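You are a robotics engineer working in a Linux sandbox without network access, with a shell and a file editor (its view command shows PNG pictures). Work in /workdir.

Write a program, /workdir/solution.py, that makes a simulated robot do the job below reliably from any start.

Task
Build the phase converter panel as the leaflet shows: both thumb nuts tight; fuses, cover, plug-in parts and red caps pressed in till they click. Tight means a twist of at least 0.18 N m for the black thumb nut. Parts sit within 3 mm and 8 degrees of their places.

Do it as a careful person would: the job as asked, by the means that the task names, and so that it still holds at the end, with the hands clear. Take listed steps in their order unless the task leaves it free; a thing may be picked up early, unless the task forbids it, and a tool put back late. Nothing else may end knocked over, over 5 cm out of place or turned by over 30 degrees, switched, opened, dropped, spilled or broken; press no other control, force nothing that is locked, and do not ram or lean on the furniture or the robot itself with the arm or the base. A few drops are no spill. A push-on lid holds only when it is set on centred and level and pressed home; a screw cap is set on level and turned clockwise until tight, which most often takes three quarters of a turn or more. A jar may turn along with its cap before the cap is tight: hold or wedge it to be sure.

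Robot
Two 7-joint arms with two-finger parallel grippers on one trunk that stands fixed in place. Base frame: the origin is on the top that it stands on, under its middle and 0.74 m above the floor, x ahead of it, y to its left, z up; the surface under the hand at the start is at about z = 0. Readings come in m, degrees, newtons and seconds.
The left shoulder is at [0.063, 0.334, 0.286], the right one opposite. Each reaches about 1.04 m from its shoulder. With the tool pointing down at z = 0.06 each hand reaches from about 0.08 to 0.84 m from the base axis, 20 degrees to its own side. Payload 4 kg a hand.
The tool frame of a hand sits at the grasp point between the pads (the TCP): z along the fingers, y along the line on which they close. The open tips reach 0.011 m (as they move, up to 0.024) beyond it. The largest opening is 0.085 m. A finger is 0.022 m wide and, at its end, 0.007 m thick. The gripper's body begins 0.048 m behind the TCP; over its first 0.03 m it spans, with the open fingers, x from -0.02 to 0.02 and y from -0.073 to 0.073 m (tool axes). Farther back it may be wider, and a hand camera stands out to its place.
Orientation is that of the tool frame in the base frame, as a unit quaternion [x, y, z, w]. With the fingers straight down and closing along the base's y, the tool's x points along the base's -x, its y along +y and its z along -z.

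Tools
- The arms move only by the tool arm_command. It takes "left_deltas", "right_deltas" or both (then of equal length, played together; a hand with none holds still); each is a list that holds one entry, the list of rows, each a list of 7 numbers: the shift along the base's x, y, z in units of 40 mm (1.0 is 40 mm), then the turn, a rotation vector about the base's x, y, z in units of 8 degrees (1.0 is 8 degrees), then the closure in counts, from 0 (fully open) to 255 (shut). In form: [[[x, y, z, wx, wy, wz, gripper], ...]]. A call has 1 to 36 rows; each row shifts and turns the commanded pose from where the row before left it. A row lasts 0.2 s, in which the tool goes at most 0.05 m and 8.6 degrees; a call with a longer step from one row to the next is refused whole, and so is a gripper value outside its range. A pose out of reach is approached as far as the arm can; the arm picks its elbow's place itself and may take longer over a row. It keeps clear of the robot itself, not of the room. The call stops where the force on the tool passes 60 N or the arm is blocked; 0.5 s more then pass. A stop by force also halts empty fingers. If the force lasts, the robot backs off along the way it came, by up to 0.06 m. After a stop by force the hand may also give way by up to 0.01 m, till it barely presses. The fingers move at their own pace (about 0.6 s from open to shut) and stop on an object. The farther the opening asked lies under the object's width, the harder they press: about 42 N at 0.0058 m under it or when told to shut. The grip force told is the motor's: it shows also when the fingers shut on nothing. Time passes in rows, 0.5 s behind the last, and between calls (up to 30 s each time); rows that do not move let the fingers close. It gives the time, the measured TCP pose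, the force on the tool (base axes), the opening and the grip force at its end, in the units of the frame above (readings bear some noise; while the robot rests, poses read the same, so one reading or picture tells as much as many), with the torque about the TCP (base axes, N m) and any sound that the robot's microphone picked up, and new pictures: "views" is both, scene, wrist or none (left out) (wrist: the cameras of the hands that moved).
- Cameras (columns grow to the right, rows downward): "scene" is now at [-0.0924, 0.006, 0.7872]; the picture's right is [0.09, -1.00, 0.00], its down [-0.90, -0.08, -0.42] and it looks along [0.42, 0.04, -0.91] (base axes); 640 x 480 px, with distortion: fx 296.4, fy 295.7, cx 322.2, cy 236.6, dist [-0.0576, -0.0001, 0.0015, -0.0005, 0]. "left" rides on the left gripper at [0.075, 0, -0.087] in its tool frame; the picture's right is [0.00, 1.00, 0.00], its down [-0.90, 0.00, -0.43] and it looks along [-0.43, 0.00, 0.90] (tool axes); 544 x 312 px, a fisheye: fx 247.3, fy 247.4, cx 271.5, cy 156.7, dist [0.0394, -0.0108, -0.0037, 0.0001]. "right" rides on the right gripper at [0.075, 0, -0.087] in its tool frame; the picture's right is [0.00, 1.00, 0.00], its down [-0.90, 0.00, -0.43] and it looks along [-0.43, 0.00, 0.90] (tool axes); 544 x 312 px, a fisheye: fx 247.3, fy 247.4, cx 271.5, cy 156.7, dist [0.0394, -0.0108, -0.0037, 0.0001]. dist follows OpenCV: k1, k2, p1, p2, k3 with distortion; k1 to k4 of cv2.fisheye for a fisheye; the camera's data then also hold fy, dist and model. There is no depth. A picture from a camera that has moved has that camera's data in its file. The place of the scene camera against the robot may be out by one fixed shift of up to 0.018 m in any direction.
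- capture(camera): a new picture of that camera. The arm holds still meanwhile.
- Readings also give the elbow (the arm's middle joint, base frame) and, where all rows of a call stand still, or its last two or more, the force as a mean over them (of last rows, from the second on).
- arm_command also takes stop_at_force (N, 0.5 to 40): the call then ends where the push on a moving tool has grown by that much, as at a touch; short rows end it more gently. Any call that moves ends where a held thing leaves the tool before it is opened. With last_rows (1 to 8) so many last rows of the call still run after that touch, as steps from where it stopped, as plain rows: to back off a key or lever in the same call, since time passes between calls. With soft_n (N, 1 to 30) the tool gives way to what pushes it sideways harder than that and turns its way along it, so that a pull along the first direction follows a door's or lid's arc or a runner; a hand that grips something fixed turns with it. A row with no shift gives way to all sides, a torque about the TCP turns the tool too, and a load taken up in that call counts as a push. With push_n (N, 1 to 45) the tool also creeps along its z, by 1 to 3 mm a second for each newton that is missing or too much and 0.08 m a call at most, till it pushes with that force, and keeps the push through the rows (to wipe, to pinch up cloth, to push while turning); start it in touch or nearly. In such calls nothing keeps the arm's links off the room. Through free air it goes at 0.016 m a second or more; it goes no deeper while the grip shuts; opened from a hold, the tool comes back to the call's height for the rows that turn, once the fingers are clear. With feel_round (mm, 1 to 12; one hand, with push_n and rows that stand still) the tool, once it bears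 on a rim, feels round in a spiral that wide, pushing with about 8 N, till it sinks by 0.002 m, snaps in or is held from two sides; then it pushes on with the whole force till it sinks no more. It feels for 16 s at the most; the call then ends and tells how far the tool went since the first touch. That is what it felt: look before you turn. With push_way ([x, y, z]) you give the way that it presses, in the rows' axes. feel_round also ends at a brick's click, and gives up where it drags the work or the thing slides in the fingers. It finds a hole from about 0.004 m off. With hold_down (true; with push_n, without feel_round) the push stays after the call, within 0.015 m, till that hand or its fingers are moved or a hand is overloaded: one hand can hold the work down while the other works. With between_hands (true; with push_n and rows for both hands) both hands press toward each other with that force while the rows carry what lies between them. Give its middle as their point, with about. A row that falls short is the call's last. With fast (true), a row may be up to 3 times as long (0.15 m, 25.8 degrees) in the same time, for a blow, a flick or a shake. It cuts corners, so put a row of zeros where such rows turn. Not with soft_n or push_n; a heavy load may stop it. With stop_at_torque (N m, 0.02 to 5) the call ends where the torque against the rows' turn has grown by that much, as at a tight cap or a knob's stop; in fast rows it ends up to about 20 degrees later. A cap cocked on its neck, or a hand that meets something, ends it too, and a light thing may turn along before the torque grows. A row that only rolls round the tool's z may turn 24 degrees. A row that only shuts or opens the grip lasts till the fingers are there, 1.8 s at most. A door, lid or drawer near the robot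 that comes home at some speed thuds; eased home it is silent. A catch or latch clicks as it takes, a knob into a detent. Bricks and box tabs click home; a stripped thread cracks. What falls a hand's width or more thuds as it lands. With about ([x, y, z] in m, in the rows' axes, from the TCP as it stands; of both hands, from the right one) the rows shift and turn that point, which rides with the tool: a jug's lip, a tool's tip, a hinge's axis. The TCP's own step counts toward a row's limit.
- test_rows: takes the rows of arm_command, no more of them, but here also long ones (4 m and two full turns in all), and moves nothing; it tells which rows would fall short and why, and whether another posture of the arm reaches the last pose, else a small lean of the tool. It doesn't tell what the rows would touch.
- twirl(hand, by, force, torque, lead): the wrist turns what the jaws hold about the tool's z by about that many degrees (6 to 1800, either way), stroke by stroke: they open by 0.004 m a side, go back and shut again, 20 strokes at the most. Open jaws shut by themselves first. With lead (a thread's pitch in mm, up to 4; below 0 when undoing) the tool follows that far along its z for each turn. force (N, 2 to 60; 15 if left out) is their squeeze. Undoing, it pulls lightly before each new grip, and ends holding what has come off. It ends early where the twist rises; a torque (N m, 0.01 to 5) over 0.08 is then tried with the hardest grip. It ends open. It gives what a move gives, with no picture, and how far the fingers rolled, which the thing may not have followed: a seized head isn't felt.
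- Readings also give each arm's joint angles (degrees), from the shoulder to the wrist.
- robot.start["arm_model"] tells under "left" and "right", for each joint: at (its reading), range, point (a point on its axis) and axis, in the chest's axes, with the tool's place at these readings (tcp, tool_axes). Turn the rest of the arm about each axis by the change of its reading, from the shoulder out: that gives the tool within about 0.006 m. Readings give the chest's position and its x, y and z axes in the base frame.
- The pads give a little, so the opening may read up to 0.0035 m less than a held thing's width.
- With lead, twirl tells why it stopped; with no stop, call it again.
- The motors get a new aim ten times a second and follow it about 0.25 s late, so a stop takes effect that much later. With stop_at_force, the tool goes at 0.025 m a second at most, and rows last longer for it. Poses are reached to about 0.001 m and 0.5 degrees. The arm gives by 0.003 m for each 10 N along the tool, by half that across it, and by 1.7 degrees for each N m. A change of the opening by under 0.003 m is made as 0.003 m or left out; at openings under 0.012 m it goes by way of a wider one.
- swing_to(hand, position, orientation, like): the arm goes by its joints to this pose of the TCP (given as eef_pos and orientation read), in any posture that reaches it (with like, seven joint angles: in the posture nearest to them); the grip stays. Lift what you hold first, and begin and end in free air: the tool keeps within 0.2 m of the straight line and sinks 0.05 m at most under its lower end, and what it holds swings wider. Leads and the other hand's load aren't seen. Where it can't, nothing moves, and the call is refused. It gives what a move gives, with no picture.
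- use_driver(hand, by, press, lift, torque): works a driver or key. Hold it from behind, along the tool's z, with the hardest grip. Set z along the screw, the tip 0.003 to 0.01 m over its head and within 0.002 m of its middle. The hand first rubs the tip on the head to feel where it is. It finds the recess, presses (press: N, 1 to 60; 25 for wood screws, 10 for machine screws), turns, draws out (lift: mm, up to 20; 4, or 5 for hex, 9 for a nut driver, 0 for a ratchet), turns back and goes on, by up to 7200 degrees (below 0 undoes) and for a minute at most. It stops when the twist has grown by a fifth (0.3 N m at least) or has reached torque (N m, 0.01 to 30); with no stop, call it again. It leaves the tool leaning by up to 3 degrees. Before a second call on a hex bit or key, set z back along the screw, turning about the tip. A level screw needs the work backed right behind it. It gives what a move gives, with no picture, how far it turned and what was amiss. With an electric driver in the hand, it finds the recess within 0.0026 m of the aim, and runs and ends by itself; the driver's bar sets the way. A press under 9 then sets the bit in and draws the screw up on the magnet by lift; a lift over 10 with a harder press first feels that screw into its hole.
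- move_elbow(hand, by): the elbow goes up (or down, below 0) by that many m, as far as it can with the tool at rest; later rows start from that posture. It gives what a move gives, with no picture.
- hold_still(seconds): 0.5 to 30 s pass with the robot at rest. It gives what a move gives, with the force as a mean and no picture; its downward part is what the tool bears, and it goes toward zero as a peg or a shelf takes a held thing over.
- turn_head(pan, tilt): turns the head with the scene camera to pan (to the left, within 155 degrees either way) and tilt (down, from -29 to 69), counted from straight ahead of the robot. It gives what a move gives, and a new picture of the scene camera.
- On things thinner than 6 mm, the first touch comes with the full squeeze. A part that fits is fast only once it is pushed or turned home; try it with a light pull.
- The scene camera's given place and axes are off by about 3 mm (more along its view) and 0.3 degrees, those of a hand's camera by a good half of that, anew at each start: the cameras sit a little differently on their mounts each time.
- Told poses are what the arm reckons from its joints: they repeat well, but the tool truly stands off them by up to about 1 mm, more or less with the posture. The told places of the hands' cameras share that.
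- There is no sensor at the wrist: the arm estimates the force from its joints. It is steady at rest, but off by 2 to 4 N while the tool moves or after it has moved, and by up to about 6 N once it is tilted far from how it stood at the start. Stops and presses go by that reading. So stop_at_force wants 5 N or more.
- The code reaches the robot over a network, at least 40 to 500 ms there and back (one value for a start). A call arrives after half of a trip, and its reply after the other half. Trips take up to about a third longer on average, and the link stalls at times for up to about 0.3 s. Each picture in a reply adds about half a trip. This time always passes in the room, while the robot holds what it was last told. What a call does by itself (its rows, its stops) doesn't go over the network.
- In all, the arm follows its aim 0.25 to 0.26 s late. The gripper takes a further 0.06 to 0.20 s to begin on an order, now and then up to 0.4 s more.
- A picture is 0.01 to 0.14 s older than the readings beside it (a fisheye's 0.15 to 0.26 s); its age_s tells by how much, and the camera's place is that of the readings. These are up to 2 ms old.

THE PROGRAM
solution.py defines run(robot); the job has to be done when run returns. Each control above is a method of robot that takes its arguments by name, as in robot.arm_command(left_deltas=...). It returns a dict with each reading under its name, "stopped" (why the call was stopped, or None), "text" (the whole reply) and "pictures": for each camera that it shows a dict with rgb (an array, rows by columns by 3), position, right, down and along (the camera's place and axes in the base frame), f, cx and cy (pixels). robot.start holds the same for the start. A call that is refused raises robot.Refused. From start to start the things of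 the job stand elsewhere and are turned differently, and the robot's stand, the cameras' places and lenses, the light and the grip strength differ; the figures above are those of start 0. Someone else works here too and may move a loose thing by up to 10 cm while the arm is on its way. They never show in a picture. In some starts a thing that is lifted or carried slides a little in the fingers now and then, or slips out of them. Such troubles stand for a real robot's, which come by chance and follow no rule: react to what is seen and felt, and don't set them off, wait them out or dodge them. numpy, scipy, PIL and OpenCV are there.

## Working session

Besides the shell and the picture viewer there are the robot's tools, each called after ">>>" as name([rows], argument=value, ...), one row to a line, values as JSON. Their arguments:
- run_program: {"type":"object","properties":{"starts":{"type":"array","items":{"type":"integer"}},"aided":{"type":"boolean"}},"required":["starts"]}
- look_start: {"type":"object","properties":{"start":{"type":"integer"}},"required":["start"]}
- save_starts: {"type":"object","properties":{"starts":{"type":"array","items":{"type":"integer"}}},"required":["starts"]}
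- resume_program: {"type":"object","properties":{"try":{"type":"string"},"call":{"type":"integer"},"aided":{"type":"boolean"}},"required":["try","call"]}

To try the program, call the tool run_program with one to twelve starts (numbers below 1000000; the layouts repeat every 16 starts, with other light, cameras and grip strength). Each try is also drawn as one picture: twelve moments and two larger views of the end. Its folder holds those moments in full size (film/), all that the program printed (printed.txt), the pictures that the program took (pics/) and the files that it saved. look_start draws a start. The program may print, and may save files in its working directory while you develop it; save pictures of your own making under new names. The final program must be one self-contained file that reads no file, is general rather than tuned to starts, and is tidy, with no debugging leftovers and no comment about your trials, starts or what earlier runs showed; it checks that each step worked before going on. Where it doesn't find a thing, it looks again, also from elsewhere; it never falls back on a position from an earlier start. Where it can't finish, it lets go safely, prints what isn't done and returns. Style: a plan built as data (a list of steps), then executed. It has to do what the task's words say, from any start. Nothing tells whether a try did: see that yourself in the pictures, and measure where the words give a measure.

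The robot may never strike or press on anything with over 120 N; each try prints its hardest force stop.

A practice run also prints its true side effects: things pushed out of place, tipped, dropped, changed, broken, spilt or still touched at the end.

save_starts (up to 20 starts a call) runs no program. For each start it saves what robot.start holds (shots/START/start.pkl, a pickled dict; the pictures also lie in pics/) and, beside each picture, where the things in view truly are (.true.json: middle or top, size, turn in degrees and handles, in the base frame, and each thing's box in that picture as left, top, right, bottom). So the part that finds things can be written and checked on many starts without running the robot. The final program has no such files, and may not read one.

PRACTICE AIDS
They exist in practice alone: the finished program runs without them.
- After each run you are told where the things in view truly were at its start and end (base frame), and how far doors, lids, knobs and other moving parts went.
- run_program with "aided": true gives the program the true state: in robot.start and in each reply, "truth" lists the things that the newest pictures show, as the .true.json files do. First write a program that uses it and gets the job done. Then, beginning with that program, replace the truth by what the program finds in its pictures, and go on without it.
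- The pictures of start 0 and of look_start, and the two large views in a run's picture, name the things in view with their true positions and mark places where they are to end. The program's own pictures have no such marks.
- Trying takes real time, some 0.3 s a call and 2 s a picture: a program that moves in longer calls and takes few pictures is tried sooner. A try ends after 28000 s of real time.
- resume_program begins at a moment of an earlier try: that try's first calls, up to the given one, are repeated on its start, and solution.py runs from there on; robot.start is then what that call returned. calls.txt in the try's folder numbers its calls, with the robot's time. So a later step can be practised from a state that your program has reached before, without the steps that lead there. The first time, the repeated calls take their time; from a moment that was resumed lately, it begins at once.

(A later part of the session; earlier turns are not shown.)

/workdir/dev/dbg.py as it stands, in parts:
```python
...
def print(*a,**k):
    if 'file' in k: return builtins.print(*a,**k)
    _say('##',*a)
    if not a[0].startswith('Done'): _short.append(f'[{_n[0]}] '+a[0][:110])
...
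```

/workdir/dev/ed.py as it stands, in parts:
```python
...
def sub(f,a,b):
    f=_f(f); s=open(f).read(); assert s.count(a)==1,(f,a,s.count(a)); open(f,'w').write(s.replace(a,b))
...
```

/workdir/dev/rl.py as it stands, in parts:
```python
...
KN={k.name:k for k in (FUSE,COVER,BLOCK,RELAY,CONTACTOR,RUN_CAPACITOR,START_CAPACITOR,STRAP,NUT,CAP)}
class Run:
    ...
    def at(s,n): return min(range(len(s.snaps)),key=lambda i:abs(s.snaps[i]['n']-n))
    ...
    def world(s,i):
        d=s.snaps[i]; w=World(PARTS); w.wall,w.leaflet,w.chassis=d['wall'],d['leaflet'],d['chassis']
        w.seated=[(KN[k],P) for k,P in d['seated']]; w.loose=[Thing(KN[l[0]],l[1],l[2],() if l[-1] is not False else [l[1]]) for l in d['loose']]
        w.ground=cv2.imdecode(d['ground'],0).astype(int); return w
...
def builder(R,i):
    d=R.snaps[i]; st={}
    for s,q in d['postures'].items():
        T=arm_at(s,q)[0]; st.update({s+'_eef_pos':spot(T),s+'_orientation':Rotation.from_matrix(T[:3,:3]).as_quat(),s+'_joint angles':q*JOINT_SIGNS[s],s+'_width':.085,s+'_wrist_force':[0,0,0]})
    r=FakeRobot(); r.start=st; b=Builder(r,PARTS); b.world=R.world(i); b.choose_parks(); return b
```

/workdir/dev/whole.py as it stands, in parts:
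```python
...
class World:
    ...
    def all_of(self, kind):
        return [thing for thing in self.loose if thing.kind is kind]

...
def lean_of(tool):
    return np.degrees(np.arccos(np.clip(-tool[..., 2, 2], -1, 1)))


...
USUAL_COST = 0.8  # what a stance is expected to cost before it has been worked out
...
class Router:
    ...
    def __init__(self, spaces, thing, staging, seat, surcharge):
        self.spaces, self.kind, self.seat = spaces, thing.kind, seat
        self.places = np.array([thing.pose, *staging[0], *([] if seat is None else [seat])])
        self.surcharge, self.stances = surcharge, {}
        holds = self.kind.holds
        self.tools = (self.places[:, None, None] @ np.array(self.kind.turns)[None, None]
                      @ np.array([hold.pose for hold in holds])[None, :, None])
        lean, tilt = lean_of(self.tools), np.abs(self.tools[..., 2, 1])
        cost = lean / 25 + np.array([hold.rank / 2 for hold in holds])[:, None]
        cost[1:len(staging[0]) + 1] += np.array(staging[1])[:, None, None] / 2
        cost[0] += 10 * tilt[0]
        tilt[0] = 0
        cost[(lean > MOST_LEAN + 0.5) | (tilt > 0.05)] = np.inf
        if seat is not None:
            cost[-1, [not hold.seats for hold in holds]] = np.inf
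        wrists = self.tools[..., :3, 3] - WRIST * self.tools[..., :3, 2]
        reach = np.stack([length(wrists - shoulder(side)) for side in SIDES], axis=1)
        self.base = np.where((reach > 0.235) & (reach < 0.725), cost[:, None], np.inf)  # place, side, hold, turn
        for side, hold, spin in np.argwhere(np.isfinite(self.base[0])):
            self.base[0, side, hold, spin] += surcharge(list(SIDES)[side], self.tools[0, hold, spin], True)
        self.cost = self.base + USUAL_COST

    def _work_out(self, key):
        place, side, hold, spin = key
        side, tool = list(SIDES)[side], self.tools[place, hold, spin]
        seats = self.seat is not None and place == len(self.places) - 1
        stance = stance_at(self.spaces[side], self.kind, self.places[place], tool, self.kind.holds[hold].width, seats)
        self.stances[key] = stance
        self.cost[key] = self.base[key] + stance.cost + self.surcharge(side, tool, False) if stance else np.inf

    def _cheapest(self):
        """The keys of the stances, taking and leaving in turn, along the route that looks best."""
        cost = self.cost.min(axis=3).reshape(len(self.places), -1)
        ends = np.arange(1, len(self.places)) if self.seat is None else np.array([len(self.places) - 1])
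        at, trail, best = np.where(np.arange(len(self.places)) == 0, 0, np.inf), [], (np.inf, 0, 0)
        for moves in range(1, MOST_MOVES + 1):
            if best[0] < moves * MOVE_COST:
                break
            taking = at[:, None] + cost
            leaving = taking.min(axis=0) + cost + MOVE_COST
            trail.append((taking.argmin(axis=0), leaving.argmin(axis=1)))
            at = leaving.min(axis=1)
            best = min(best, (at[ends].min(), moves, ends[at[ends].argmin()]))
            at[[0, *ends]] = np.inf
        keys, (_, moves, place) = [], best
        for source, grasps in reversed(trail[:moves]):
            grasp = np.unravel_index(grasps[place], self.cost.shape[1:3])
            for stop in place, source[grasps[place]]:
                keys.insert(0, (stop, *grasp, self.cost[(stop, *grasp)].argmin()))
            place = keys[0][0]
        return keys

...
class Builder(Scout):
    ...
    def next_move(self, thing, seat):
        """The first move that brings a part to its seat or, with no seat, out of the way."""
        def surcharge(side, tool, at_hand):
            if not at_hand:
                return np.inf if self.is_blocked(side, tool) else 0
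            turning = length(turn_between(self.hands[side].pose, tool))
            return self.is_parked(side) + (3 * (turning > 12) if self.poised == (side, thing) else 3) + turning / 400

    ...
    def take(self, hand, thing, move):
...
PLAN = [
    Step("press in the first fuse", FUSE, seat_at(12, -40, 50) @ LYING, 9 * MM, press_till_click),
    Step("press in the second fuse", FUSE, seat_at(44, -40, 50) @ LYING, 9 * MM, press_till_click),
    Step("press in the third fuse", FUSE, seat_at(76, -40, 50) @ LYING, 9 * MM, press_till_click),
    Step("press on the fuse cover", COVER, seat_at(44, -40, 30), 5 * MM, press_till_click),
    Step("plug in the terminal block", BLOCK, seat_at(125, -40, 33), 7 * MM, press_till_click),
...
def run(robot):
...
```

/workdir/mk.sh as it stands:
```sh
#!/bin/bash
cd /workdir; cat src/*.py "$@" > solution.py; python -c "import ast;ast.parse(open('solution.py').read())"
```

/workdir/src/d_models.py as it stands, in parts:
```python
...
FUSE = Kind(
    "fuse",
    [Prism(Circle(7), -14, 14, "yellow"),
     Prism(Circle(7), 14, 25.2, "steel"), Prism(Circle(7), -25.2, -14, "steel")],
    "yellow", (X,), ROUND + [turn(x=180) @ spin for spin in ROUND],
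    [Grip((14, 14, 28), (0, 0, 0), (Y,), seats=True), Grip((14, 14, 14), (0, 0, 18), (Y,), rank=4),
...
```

```bash
cd /workdir && cat src/m_builder.py src/n_plan.py
```

```text
# ---------------------------------------------------------------------------------------------
# Taking the parts and setting them in
# ---------------------------------------------------------------------------------------------

MOST_ROUNDS, MOST_SETBACKS = 70, 12
MOST_PUSH = 46  # newtons
TIGHT = 0.3  # newton metres


@dataclass
class Step:
    words: str
    kind: Kind
    seat: np.ndarray  # the part's pose on the chassis
    mouth: float  # a part that comes to rest higher than this over its seat has missed the opening
    fasten: callable


class Builder(Scout):
    def __init__(self, robot, parts):
        super().__init__(robot, parts)
        self.visited = []  # (side, tool) at which a hand has looked at a part in order to take it
        self.slips = []  # those that have not been looked into yet

    def carry_out(self, step):
        setbacks, self.blocked, self.visited = 0, [], []
        for _ in range(MOST_ROUNDS):
            try:
                self.recover()
                if self.advance(step):
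                    return
            except Setback as setback:
                print(f"Trying again: {setback}.")
                if isinstance(setback, Slip):
                    self.world.lose(setback.thing, setback.place)
                    self.slips.append(setback)
                setbacks += 1
                if setbacks == MOST_SETBACKS:
                    raise Unfinished(str(setback)) from setback
        raise Unfinished(f"no way was found with the {step.kind.name}")

    def recover(self):
        """Gets the hands up and empty, and looks where something fell."""
        for hand in self.hands.values():
            hand.rise()
            if hand.load:
                self.put_down(hand)
        while self.slips:
            slip = self.slips.pop()
            with suppress(Setback):
                self.look_around(slip.place)
            near = length(carry(self.world.chassis, CHASSIS_POINTS)[:, :2] - slip.place[:2]).min() < 0.1
            if near and self.world.is_missing(slip.thing.kind):
                self.search_chassis(slip.thing.kind)

    def advance(self, step):
        """Makes the next look or move that a step needs; tells whether the step is done."""
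        things = self.find(step.kind)
        for thing in things:
            if thing.needs_look():
                self.inspect(thing)
                return False
            move = self.next_move(thing, self.world.chassis @ step.seat)
            if move:
                break
            if not thing.pictures:
                self.inspect(thing)
                return False
        else:
            thing, move = self.clearing_move(things[0])
        hand = self.hands[move.take.side]
        if not self.is_poised(thing, move.take):
            self.note_visit(move.take)
            self.go_to(move.take)
            hand.open_to(FULL_OPENING)
            self.examine(hand, thing)
            return False
        self.take(hand, thing, move)
        if move.seats:
            self.install(hand, step, inverse(self.world.chassis) @ move.place)
        else:
            self.put_down(hand, move.place)
        return move.seats

    def note_visit(self, stance):
        """A stance that is come to time and again without taking the part is given up."""
        visit = stance.side, stance.way[-1]
        if sum(side == visit[0] and close_to(tool, visit[1], 0.015, 12) for side, tool in self.visited) >= 3:
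            self.blocked.append(visit)
        self.visited.append(visit)

    def is_near(self, stance):
        hand = self.hands[stance.side]
        return close_to(hand.pose, stance.way[0], 0.04, 20) and np.abs(hand.posture - stance.posture).max() < 40

    def is_poised(self, thing, stance):
        return self.poised == (stance.side, thing) and self.is_near(stance)

    def next_move(self, thing, seat):
        """The first move that brings a part to its seat or, with no seat, out of the way."""
        def surcharge(side, tool, at_hand):
            if not at_hand:
                return np.inf if self.is_blocked(side, tool) else 0
            turning = length(turn_between(self.hands[side].pose, tool))
            return self.is_parked(side) + (3 * (turning > 12) if self.poised == (side, thing) else 3) + turning / 400

        staging = staging_places(self.world, thing, thing.kind.ups)
        for lowest_clutter in (0.0, 0.03):
            spaces = {side: self.space(side, thing, lowest_clutter) for side in SIDES}
            move = Router(spaces, thing, staging, seat, surcharge).first_move()
            if move:
                return move
        return None

    def clearing_move(self, thing):
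        """A neighbour that may be in the way of a part, and the move that takes it away."""
        near = cKDTree(carry(thing.pose, thing.kind.points))
        gaps = {other: near.query(carry(other.pose, other.kind.points))[0].min()
                for other in self.world.loose if other is not thing}
        for other in sorted(gaps, key=gaps.get):
            move = gaps[other] < 0.06 and self.next_move(other, None)
            if move:
                return other, move
        self.blocked.clear()
        thing.pictures.clear()
        raise Setback(f"no hand can get at the {thing.kind.name}")

    def go_down(self, hand, way, force):
        """Follows a way down till something is touched; tells whether that happened."""
        if not hand.reaches(way):
            self.blocked.append((hand.side, way[-1]))
            raise Setback(f"the {hand.side} arm cannot follow the way down")
        hand.move(way[0])
        hand.gate, self.poised = way[0], None
        return bool(hand.move(*way[1:], stop_at_force=force))

    def take(self, hand, thing, move):
        width, tool = move.hold.width, move.take.way[-1]
        hand.open_to(width + SPARE)
        if self.go_down(hand, move.take.way, 10) and length(spot(hand.pose) - spot(tool)) > 2.5 * MM:
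            self.blocked.append((hand.side, tool))
            thing.blur = 0.01
            raise Setback(f"the fingers met something on their way to the {thing.kind.name}")
        held = shift(z=spot(inverse(hand.pose) @ tool)[2]) @ move.held
        hand.open_to(0)
        if abs(hand.width - width + MM) > 3.5 * MM:
            hand.open_to(width + SPARE)
            thing.misses, thing.blur = thing.misses + 1, 0.01
            raise Setback(f"the fingers did not close on the {thing.kind.name} as they should")
        self.world.loose.remove(thing)
        hand.load = Load(thing, width, held)
        if thing.kind.foot_at(thing.pose) > 0.02 and hand.move(shift(z=0.015) @ hand.aim, stop_at_force=9):
            self.world.loose.append(hand.let_go().thing)
            raise Setback(f"the {thing.kind.name} is caught on the chassis")
        hand.rise()

    def look_past_load(self, hand):
        """Sees how the load sits in the fingers; gives the picture with the load marked as in the way."""
        picture, load = hand.look(), hand.load
        load.held = self.world.in_hand(load.thing.kind, load.held, picture)
        picture.hands.append((load.thing.kind.body, picture.tool @ load.held))
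        return picture

    def put_down(self, hand, place=None):
        """Sets the load down on the bare bench: in the given pose if that can be done."""
        load, looked = hand.load, False
        for _ in range(6):
            place, stance = self.place_for(hand, place)
            if looked and self.is_near(stance):
                break
            self.go_to(stance)
            self.world.see(self.look_past_load(hand))
            looked = True
        else:
            raise Setback(f"there is no place for the {load.thing.kind.name}")
        self.go_down(hand, [*stance.way[:-1], shift(z=-4 * MM) @ stance.way[-1]], 7)
        thing = hand.let_go().thing
        thing.pose, thing.blur, thing.pictures = place, 4 * MM, []
        if thing.doubts:
            thing.forget_looks()
        self.world.loose.append(thing)
        hand.rise()

    def place_for(self, hand, wish):
        """A pose in which a hand can leave its load, and the stance for that."""
        load, kind = hand.load, hand.load.thing.kind
        places, costs = staging_places(self.world, load.thing, kind.ups)
        choices = [(cost, place @ spin) for place, cost in zip(places, costs) for spin in kind.turns]
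        choices = [(cost + lean_of(place @ inverse(load.held)) / 25, place) for cost, place in choices]
        choices = sorted(choices + [(-1, wish)] * (wish is not None), key=lambda choice: choice[0])
        fingers = box_corners(hand_boxes(load.width, load.width + SPARE))
        block = box_around(kind.points) + [[2 * MM], [-2 * MM]]
        for lowest_clutter, most_cost, most_drop in (0.0, 3, 4 * MM), (0.03, np.inf, 15 * MM):
            space = self.space(hand.side, None, lowest_clutter)
            for _, place in choices:
                tool = place @ inverse(load.held)
                drop = max(0, 0.5 * MM - carry(tool, fingers)[:, 2].min())
                tool = shift(z=drop) @ tool
                if drop > most_drop or lean_of(tool) > MOST_LEAN + 8 or abs(tool[2, 1]) > 0.2:
                    continue
                stance = stance_at(space, kind, tool @ load.held, tool, load.width, False)
                if (stance and (stance.cost < most_cost or place is wish) and not self.is_blocked(hand.side, tool)
                        and space.hand_gap(place, block) > 6 * MM):
                    return place, stance
        self.blocked.clear()
        raise Setback(f"there is no place for the {kind.name}")

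    def line_up(self, hand, seat):
        """Brings the load over its seat and takes aim by a look from there; gives the way down."""
        load, looked = hand.load, False
        for _ in range(5):
            place = self.world.chassis @ seat
            tool = place @ inverse(load.held)
            stance = stance_at(self.space(hand.side), load.thing.kind, place, tool, load.width, True)
            if lean_of(tool) > 10 or stance is None:
                raise Setback(f"the {load.thing.kind.name} cannot be set in as it is held")
            if looked and close_to(hand.pose, stance.way[0], 0.015, 12):
                return stance.way
            self.go_to(stance)
            picture = self.look_past_load(hand)
            fit = self.world.fit_chassis(picture, (2, 2, 0, 0, 0, 0.7))
            looked = fit is not None
            if looked:
                self.world.chassis = fit.pose
                self.world.see(picture)
            else:
                self.overlook()
        raise Setback("the chassis does not show where it should be")

    def enter(self, hand, step, seat):
        """Lowers the load into the mouth of its seat; gives the tool's pose once it is home."""
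        way = self.line_up(hand, seat)
        hand.note_rest()
        tool = way[-1]
        self.go_down(hand, [way[0], shift(z=0.03) @ tool, shift(z=-4 * MM) @ tool], 8)
        if hand.height_over(tool) > step.mouth and not hand.clicked:
            hand.feel_in(12)
        return tool

    def install(self, hand, step, seat):
        """Sets the load in and makes it fast; it is let go only once it is in its seat."""
        thing, fast = hand.load.thing, False
        for _ in range(3):
            tool = self.enter(hand, step, seat)
            thing.pose, thing.blur, thing.pictures = self.world.chassis @ seat, 5 * MM, []
            if hand.height_over(tool) < step.mouth + 4 * MM:
                fast = step.fasten(hand, tool, thing)
            hand.rise()
            if not hand.load:
                break
        else:
            thing.forget_looks()
            raise Setback(f"the {step.kind.name} does not go into its place")
        if not (fast and self.sees_seated(hand, step.kind, seat)):
            self.world.loose.append(thing)
            raise Setback(f"the {step.kind.name} is not fast in its place")

    def sees_seated(self, hand, kind, seat):
        """Looks whether a part is in its seat, if need be from a second place, and notes that."""
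        for again in (False, True):
            if again:
                hand = self.view(carry(self.world.chassis @ seat, kind.middle), margin=kind.radius + 0.02)
            picture = hand.look()
            if self.world.shows_seated(kind, seat, picture):
                self.world.seated.append((kind, seat))
                self.world.see(picture)
                return True
        return False

    def withdraw(self):
        """Leaves nothing in the hands, and takes them clear of the work."""
        for attempt in range(4):
            with suppress(Setback):
                for hand in self.hands.values():
                    if hand.load and attempt > 1:
                        self.go_down(hand, [hand.aim, shift(z=-hand.aim[2, 3]) @ hand.aim], 7)
                        hand.let_go()
                self.slips.clear()
                self.recover()
                for side in SIDES:
                    self.park(side)
                return


def push(hand, lowest):
    """Pushes down in short steps till a click is heard, but no lower than some height."""
    while not hand.clicked and hand.push < MOST_PUSH and hand.pose[2, 3] > lowest:
        if hand.move(shift(z=-2.5 * MM) @ hand.aim) or hand.aim[2, 3] < lowest - 0.03:
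            break


def press_till_click(hand, tool, thing):
    """Presses the load home; should it slide in the fingers, their tips press on its top."""
    push(hand, tool[2, 3] - 2.5 * MM)
    if not hand.clicked and hand.height_over(tool) > 2 * MM:
        hand.feel_in(MOST_PUSH - 6)
    if not hand.clicked and hand.height_over(tool) > 3 * MM:
        return False
    hand.let_go()
    if not hand.clicked:
        top = carry(thing.pose, thing.kind.points)[:, 2].max() + tip_reach(0)
        tool = shift(*thing.middle[:2], top) @ hand_down(bearing(-tool[:3, 0]))
        hand.move(shift(z=0.03) @ hand.aim, shift(z=0.022) @ tool)
        hand.open_to(0)
        hand.move(shift(z=-3 * MM) @ tool, stop_at_force=8)
        push(hand, top - 3 * MM)
    return hand.clicked or hand.push > MOST_PUSH and hand.height_over(tool) < 1.5 * MM


def leave_standing(hand, tool, _thing):
    if hand.height_over(tool) > 7 * MM:
        return False
    hand.let_go()
    return True


def screw_tight(hand, tool, _thing):
    """Runs the nut down its stud till it has twice stood the full twist.

    After each few turns the open hand goes back to the stud's axis.
    """
    hand.move(shift(z=-1.5 * MM) @ hand.aim)
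    stops = 0
    for _ in range(8):
        stops = stops + 1 if hand.twirl(720, TIGHT) else 0
        if stops == 2 or hand.width < 0.02:
            break
        hand.move(shift(*spot(tool) + 1.5 * MM * Z) @ hand_down(bearing(-hand.pose[:3, 0])))
    hand.gate = shift(z=0.045) @ hand.aim
    return stops == 2


# ---------------------------------------------------------------------------------------------
# The job, in the leaflet's order.  Seats are given in mm on the chassis.
# ---------------------------------------------------------------------------------------------

def seat_at(x, y, z):
    return shift(x * MM, y * MM, z * MM)


LYING = turn(z=90) @ turn(y=-90)

PLAN = [
    Step("press in the first fuse", FUSE, seat_at(12, -40, 50) @ LYING, 9 * MM, press_till_click),
    Step("press in the second fuse", FUSE, seat_at(44, -40, 50) @ LYING, 9 * MM, press_till_click),
    Step("press in the third fuse", FUSE, seat_at(76, -40, 50) @ LYING, 9 * MM, press_till_click),
    Step("press on the fuse cover", COVER, seat_at(44, -40, 30), 5 * MM, press_till_click),
    Step("plug in the terminal block", BLOCK, seat_at(125, -40, 33), 7 * MM, press_till_click),
    Step("plug in the relay", RELAY, seat_at(-48, -40, 33), 7 * MM, press_till_click),
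    Step("plug in the contactor", CONTACTOR, seat_at(-112, -40, 33), 7 * MM, press_till_click),
    Step("stand the first run capacitor in its ring", RUN_CAPACITOR, seat_at(-52, 46, 30), 7 * MM, leave_standing),
    Step("stand the start capacitor in its ring", START_CAPACITOR, seat_at(0, 46, 30), 7 * MM, leave_standing),
    Step("stand the second run capacitor in its ring", RUN_CAPACITOR, seat_at(52, 46, 30), 7 * MM, leave_standing),
    Step("lay the strap over the capacitors", STRAP, seat_at(0, 46, 96), 7 * MM, leave_standing),
    Step("screw the first thumb nut tight", NUT, seat_at(-104, 46, 104), 9 * MM, screw_tight),
    Step("screw the second thumb nut tight", NUT, seat_at(104, 46, 104), 9 * MM, screw_tight),
    Step("press on the first red cap", CAP, seat_at(-52, 46, 105.5), 7 * MM, press_till_click),
    Step("press on the second red cap", CAP, seat_at(0, 46, 105.5), 7 * MM, press_till_click),
    Step("press on the third red cap", CAP, seat_at(52, 46, 105.5), 7 * MM, press_till_click),
]


def run(robot):
    builder, left = Builder(robot, [step.kind for step in PLAN]), list(PLAN)
    try:
        builder.start()
        while left:
            builder.carry_out(left[0])
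            print(f"Done: {left.pop(0).words}.")
    except Unfinished as reason:
        print(f"Stopped, because {reason}. Not done: {'; '.join(step.words for step in left)}.")
    builder.withdraw()
```

```bash
cd /workdir && cat dev/rl.py dev/dbg.py dev/ed.py dev/show.sh; nproc
```

```text
"""replay helpers: pictures of a run with their snapshots"""
from lib import *
KN={k.name:k for k in (FUSE,COVER,BLOCK,RELAY,CONTACTOR,RUN_CAPACITOR,START_CAPACITOR,STRAP,NUT,CAP)}
class Run:
    def __init__(s,n,st='*'):
        s.dir=sorted(glob.glob(f'/workdir/runs/{int(n):03d}_start{st}'))[0]; s.start=int(s.dir.split('start')[-1])
        s.snaps=pickle.load(open(s.dir+'/snaps.pkl','rb'))
        s.files=sorted([f for f in glob.glob(s.dir+'/pics/*.png') if not os.path.basename(f).startswith('000_')],key=lambda f:int(os.path.basename(f).split('_')[0]))
        assert len(s.files)==len(s.snaps),(len(s.files),len(s.snaps))
    def at(s,n): return min(range(len(s.snaps)),key=lambda i:abs(s.snaps[i]['n']-n))
    def pic(s,i,load=True):
        d=s.snaps[i]; p=Picture(cam.load(s.files[i]),balls=d['balls']); p.pose=d['pose']; p.told=d['told']; p.n=d['n']; p.side=d['side']
        if d['tool'] is not None:
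            p.tool=d['tool']; p.hands=[(hand_shadow(d['width']),p.tool)]
            if d['load'] and load: p.hands.append((KN[d['load'][0]].body,p.tool@d['load'][1]))
        return p
    def world(s,i):
        d=s.snaps[i]; w=World(PARTS); w.wall,w.leaflet,w.chassis=d['wall'],d['leaflet'],d['chassis']
        w.seated=[(KN[k],P) for k,P in d['seated']]; w.loose=[Thing(KN[l[0]],l[1],l[2],() if l[-1] is not False else [l[1]]) for l in d['loose']]
        w.ground=cv2.imdecode(d['ground'],0).astype(int); return w
def raw(p,k=1,flip=True):
    im=cv2.resize(p.rgb,None,fx=k,fy=k,interpolation=cv2.INTER_CUBIC).clip(0,255).astype(np.uint8)
    return np.ascontiguousarray(im[::-1,::-1]) if p.fisheye and flip else im
def label(im,t):
    cv2.putText(im,str(t),(4,14),0,0.5,(255,255,0),1,cv2.LINE_AA); return im
def crop(p,c,half=70,k=3):
    u,v=p.project(np.array(c,float)); M=np.array([[k,0,k*(half-u)],[0,k,k*(half-v)]],float)
    im=cv2.warpAffine(p.rgb,M,(int(2*half*k),)*2,flags=cv2.INTER_CUBIC).clip(0,255).astype(np.uint8)
    return np.ascontiguousarray(im[::-1,::-1]) if p.fisheye else im
class FakeRobot:
    Refused=Exception
def builder(R,i):
    d=R.snaps[i]; st={}
    for s,q in d['postures'].items():
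        T=arm_at(s,q)[0]; st.update({s+'_eef_pos':spot(T),s+'_orientation':Rotation.from_matrix(T[:3,:3]).as_quat(),s+'_joint angles':q*JOINT_SIGNS[s],s+'_width':.085,s+'_wrist_force':[0,0,0]})
    r=FakeRobot(); r.start=st; b=Builder(r,PARTS); b.world=R.world(i); b.choose_parks(); return b


# ---- development wrapper ----
import pickle, time as _time, traceback, builtins
_KN={k.name:k for k in (FUSE,COVER,BLOCK,RELAY,CONTACTOR,RUN_CAPACITOR,START_CAPACITOR,STRAP,NUT,CAP)}
_B=[None]; _snaps=[]; _log=open('log.txt','w'); _n=[0]; _fits=[]; _t0=_time.time()
def _r(v,k=1): return str(np.round(v,k).tolist()).replace('.0,',',').replace('.0]',']').replace(' ','')
def _say(*a):
    print(f'[{_n[0]}|{_B[0].rig.readings["time"]:.0f}]' if _B[0] else '',*a,file=_log,flush=True)
def _wrap(owner,name,after=None,before=None):
    f=owner[name] if isinstance(owner,dict) else getattr(owner,name)
    def g(*a,**k):
        m=before(*a,**k) if before else None
        r=f(*a,**k)
        if after: after(r,m,*a,**k)
        return r
    if isinstance(owner,dict): owner[name]=g
    else: setattr(owner,name,g)
def _pd(a,b): return f'd{_r((spot(b)-spot(a))/MM)} r{_r(turn_between(a,b))}'
def _ps(k,P): return f'{k.name[:9]} {_r(carry(P,k.middle)/MM,0)} up{k.up_at(P).astype(int).tolist()} z{bearing(P[:3,2]):.0f}'
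def _called(r,m,s,name,**k):
    _n[0]+=1
    if r.get('stopped') or r.get('heard') or 'fall short' in r['text']: _say('   !',name,str(r.get('stopped'))[:110].replace('the force on the tool changed by as much as was asked; the commanded pose now l','TOUCH'),r.get('heard'),r['text'][r['text'].find('would fall short'):][:200] if 'would fall short' in r['text'] else '')
_wrap(Rig,'call',_called)
_call0=Rig.call
def _call1(s,name,**k):
    try: return _call0(s,name,**k)
    except Refusal as e: _say('   REFUSED',name,e,_r(k.get('like',[]),0),_r(k.get('position',[]),3)); raise
Rig.call=_call1
_wrap(Space,'path',lambda r,m,*a:(r is None or len(r)>1) and _say('   path',r and [_r(q,0) for q in r],'%.1fs'%(_time.time()-m)),lambda *a:_time.time())
def _snap(p,m,h,*a):
    w=_B[0].world; ld=getattr(h,'load',None)
    _snaps.append(dict(n=_n[0],side=getattr(h,'side','scene'),pose=p.pose,told=p.told,tool=getattr(p,'tool',None),width=getattr(h,'width',None),balls=p.balls,load=ld and (ld.thing.kind.name,ld.held),wall=w.wall,leaflet=w.leaflet,chassis=w.chassis,seated=[(k.name,s) for k,s in w.seated],loose=[(t.kind.name,t.pose,t.blur,t.sure) for t in w.loose],ground=cv2.imencode('.png',w.ground.astype(np.uint8))[1],truth=_B[0].rig.readings.get('truth'),postures={s:x.posture for s,x in _B[0].hands.items()}))
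_wrap(Hand,'look',_snap); _wrap(Scout,'look_from_head',_snap)
_wrap(globals(),'fit_pose',lambda r,m,*a,**k:_fits.append(r))
_wrap(globals(),'fit_mounts',lambda r,m,S,P:_say('mounts',len(S),[(_r(spot(M)/MM),_r(turn_between(np.eye(4),M),2)) for M in r[0].values()],_r(spot(r[1])/MM),round(bearing(r[1][:3,0]),2),round(r[2],2)))
_wrap(World,'fit_chassis',lambda r,m,w,p,play:_say('  chassis',f'{r.score:.2f}/{r.weight:.0f}' if r else [round(f.score,2) for f in _fits[-5:]],_pd(w.chassis,r.pose) if r and w.chassis is not None else ''))
def _seen(r,m,w,p):
    ch=['-'+_ps(t.kind,t.pose) for t in m if t not in w.loose]+[('+' if t.sure else '?')+_ps(t.kind,t.pose) for t in w.loose if t not in m]+['~'+_ps(t.kind,t.pose) for t in w.loose if t in m and length(t.middle-m[t])>.008]
    if ch: _say('  see',' | '.join(ch))
_wrap(World,'see',_seen,lambda w,p:{t:t.middle for t in w.loose})
def _near(k,x):
    T=[t for t in _B[0].rig.readings.get('truth') or [] if length(np.array(t['centre'])-x)<.04]
    return [(t['name'][:12],_r((np.array(t['centre'])-x)/MM,0),t['tilt']) for t in T]
_wrap(World,'measure',lambda r,m,w,t,p,*a:_say('  measure',r,_ps(t.kind,t.pose),'moved',_r((t.middle-m[0])/MM),'best %.2f/%.0f of %d'%(*max(((f.score,f.weight) for f in _fits[m[1]:]),key=lambda s:s[1]*(s[0]-.4),default=(0,0)),len(_fits)-m[1]),'doubts',len(t.doubts),_near(t.kind,t.middle)),lambda w,t,p,*a:(t.middle,len(_fits)))
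_wrap(World,'in_hand',lambda r,m,w,k,held,p:_say('  in hand %.2f %.2f/%.0f'%(_fits[-2].score,_fits[-1].score,_fits[-1].weight),_pd(held@shift(*k.middle),r@shift(*k.middle))))
_wrap(World,'shows_seated',lambda r,m,w,k,seat,p:_say('  seated',r,'%.2f/%.0f'%(_fits[-1].score,_fits[-1].weight),_pd(w.chassis@seat,_fits[-1].pose),'chassis %.2f/%.0f'%(_fits[-2].score,_fits[-2].weight),_pd(m,w.chassis)),lambda w,*a:w.chassis)
_wrap(Scout,'travel',None,lambda s,st:_say(' travel',st.side,_r(spot(st.way[0])/MM,0),'lean',round(lean_of(st.way[0])),'q',_r(st.posture,0),'cost',round(st.cost,1)))
_wrap(Builder,'next_move',lambda r,m,s,t,seat:_say(' plan',t.kind.name[:9],r and (r.take.side,round(lean_of(r.take.way[-1])),_r(r.take.cost),'seat' if r.seats else _ps(t.kind,r.place)),'%.1fs'%(_time.time()-m)),lambda *a:_time.time())
_wrap(Builder,'go_down',lambda r,m,s,h,way,f:_say('  down',r,_pd(way[-1],h.pose),'F',_r(h.push)))
_wrap(Builder,'take',lambda r,m,s,h,t,mv:_say('  took',round(h.width/MM,1),round(mv.hold.width/MM,1)))
_wrap(Hand,'feel_in',lambda r,m,h,f:_say('  FEEL',_pd(m,h.pose),h.push),lambda h,f:h.pose)
_wrap(Hand,'twirl',lambda r,m,h,*a:_say('  twirl',r,_pd(m,h.pose),h.rig.readings.get('fingers rolled'),_r(h.posture,0),'z %.1f w %.1f'%(h.pose[2,3]/MM,h.width/MM)),lambda h,*a:h.pose)
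_tr=[]
_wrap(Hand,'move',lambda r,m,h,*a,**k:_tr.append((h.pose[2,3],h.push)))
_wrap(globals(),'push',lambda r,m,h,lowest:_say('  push',h.clicked,' '.join('%.1f:%.0f'%((z-lowest)/MM-2.5,f) for z,f in _tr[m-1:])),lambda *a:len(_tr))
_wrap(Scout,'look_around',None,lambda s,p:_say(' search',_r(p/MM,0)))
_wrap(Builder,'carry_out',None,lambda s,st:_say('==',st.words,'%.0fs'%(_time.time()-_t0)))
_init=Scout.__init__
def _i(s,*a): _init(s,*a); _B[0]=s
Scout.__init__=_i
_short=[]
def print(*a,**k):
    if 'file' in k: return builtins.print(*a,**k)
    _say('##',*a)
    if not a[0].startswith('Done'): _short.append(f'[{_n[0]}] '+a[0][:110])
_run=run
def run(robot):
    try: _run(robot)
    except Exception: _say(traceback.format_exc()); _short.append(traceback.format_exc()[-600:])
    pickle.dump(_snaps,open('snaps.pkl','wb'))
    builtins.print(f'seated {len(_B[0].world.seated)}, {len(_snaps)} pictures, {_time.time()-_t0:.0f}s real, cpu {_time.process_time():.0f}s',*_short,sep='\n')
def _f(f): return '/workdir/src/'+(f if f.endswith('.py') else f+'.py')
def sub(f,a,b):
    f=_f(f); s=open(f).read(); assert s.count(a)==1,(f,a,s.count(a)); open(f,'w').write(s.replace(a,b))
def between(f,a,b,new):
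    f=_f(f); s=open(f).read(); assert s.count(a)==1,(f,a,s.count(a)); i=s.index(a); j=s.index(b,i) if b else len(s); open(f,'w').write(s[:i]+new+s[j:])
#!/bin/bash
# compact summary of a run's log
for d in /workdir/runs/$1*; do echo "--- $(basename $d)"; awk '/^\[.*== /{split($1,a,/[\[\|\]]/); printf "%s%s:%s@%s", (n++?" ":""), substr($(NF-1),1,4), a[2], a[3]} END{print ""}' $d/log.txt; grep "## [TS]\|REFUSED\|FEEL\|Traceback\|seated False" $d/log.txt | cut -c1-130 | head -${2:-25}; done
2
```

```bash
cd /workdir/dev && cat > /tmp/p1.py <<'EOF'
from rl import *
import time, cProfile, pstats
R=Run(21,32)
i=R.at(60); b=builder(R,i)
print([(t.kind.name,t.sure) for t in b.world.loose])
for k in KN.values(): print(k.name,len(k.holds),len(k.turns))
for t in b.world.loose:
    step=[s for s in PLAN if s.kind is t.kind][0]
    t0=time.time(); m=b.next_move(t,b.world.chassis@step.seat)
    print(t.kind.name, m and (m.take.side,round(lean_of(m.take.way[-1])),m.seats,m.hold.width), round(time.time()-t0,2))
t=b.world.all_of(FUSE)[0]
cProfile.run('b.next_move(t,b.world.chassis@PLAN[0].seat)','/tmp/prof')
pstats.Stats('/tmp/prof').sort_stats('cumtime').print_stats(18)
EOF
python - < /tmp/p1.py 2>&1 | cut -c1-170
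```

```text
[('fuse cover', True), ('clamp strap', True), ('green terminal block', True), ('blue relay', True), ('red cap', True), ('red cap', True), ('red cap', True), ('fuse', True
fuse 54 48
fuse cover 128 2
green terminal block 280 1
blue relay 280 1
white contactor 280 1
run capacitor 54 24
start capacitor 54 24
clamp strap 76 2
thumb nut 46 24
red cap 46 24
fuse cover ('right', 0, True, np.float64(0.014)) 0.25
clamp strap ('left', 0, True, np.float64(0.036000000000000004)) 0.36
green terminal block ('right', 15, False, np.float64(0.04)) 1.59
blue relay ('left', 42, False, np.float64(0.034)) 0.68
red cap ('right', 0, True, np.float64(0.0294)) 0.25
red cap ('left', 0, True, np.float64(0.0294)) 0.26
red cap ('left', 0, True, np.float64(0.0294)) 0.18
fuse ('left', 15, False, np.float64(0.014)) 0.59
white contactor ('right', 0, False, np.float64(0.055)) 1.06
run capacitor ('left', 0, True, np.float64(0.04)) 0.24
start capacitor ('right', 0, True, np.float64(0.04)) 0.26
thumb nut ('right', 0, True, np.float64(0.0252)) 0.22
thumb nut ('right', 0, True, np.float64(0.0252)) 0.22
fuse ('left', 0, True, np.float64(0.014)) 0.26
Fri Jan  1 08:45:22 2027    /tmp/prof

         207924 function calls (207732 primitive calls) in 0.658 seconds

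   Ordered by: cumulative time
   List reduced from 196 to 18 due to restriction <18>

   ncalls  tottime  percall  cumtime  percall filename:lineno(function)
        1    0.000    0.000    0.658    0.658 {built-in method builtins.exec}
        1    0.000    0.000    0.658    0.658 <string>:1(<module>)
        1    0.000    0.000    0.658    0.658 /workdir/dev/whole.py:2246(next_move)
        1    0.000    0.000    0.404    0.404 /workdir/dev/whole.py:1708(first_move)
       52    0.001    0.000    0.286    0.006 /workdir/dev/whole.py:1678(_work_out)
       52    0.001    0.000    0.285    0.005 /workdir/dev/whole.py:1613(stance_at)
    10731    0.279    0.000    0.279    0.000 {method 'reduce' of 'numpy.ufunc' objects}
       52    0.001    0.000    0.274    0.005 /workdir/dev/whole.py:1511(stance)
  411/219    0.000    0.000    0.224    0.001 {built-in method builtins.min}
      197    0.057    0.000    0.213    0.001 /workdir/dev/whole.py:1484(hand_gap)
      240    0.000    0.000    0.209    0.001 /workdir/dev/whole.py:1518(<genexpr>)
        1    0.032    0.032    0.138    0.138 /workdir/dev/whole.py:1656(__init__)
       40    0.005    0.000    0.117    0.003 /workdir/dev/whole.py:1686(_cheapest)
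     1525    0.001    0.000    0.114    0.000 {method 'min' of 'numpy.ndarray' objects}
        1    0.023    0.023    0.102    0.102 /workdir/dev/whole.py:1627(staging_places)
     3006    0.003    0.000    0.100    0.000 /workdir/dev/whole.py:71(length)
```

```bash
cd /workdir/dev && python - <<'EOF'
from ed import *
sub('j_routes','''        self.cost = self.base + USUAL_COST
''','''        self.cost = self.base + USUAL_COST
        self.least = self.cost.min(axis=3)
''')
sub('j_routes','''self.surcharge(side, tool, False) if stance else np.inf
''','''self.surcharge(side, tool, False) if stance else np.inf
        self.least[key[:3]] = self.cost[key[:3]].min()
''')
sub('j_routes','''cost = self.cost.min(axis=3).reshape(len(self.places), -1)''','''cost = self.least.reshape(len(self.places), -1)''')
EOF
python - < /tmp/p1.py 2>&1 | cut -c1-170 | sed -n 12,26p; cd /workdir && ./mk.sh dev/dbg.py
```

```text
fuse cover ('right', 0, True, np.float64(0.014)) 0.22
clamp strap ('left', 0, True, np.float64(0.036000000000000004)) 0.28
green terminal block ('right', 15, False, np.float64(0.04)) 1.53
blue relay ('left', 42, False, np.float64(0.034)) 0.7
red cap ('right', 0, True, np.float64(0.0294)) 0.25
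red cap ('left', 0, True, np.float64(0.0294)) 0.26
red cap ('left', 0, True, np.float64(0.0294)) 0.19
fuse ('left', 15, False, np.float64(0.014)) 0.48
white contactor ('right', 0, False, np.float64(0.055)) 1.08
run capacitor ('left', 0, True, np.float64(0.04)) 0.25
start capacitor ('right', 0, True, np.float64(0.04)) 0.25
thumb nut ('right', 0, True, np.float64(0.0252)) 0.23
thumb nut ('right', 0, True, np.float64(0.0252)) 0.22
fuse ('left', 0, True, np.float64(0.014)) 0.28
Fri Jan  1 08:45:40 2027    /tmp/prof
```

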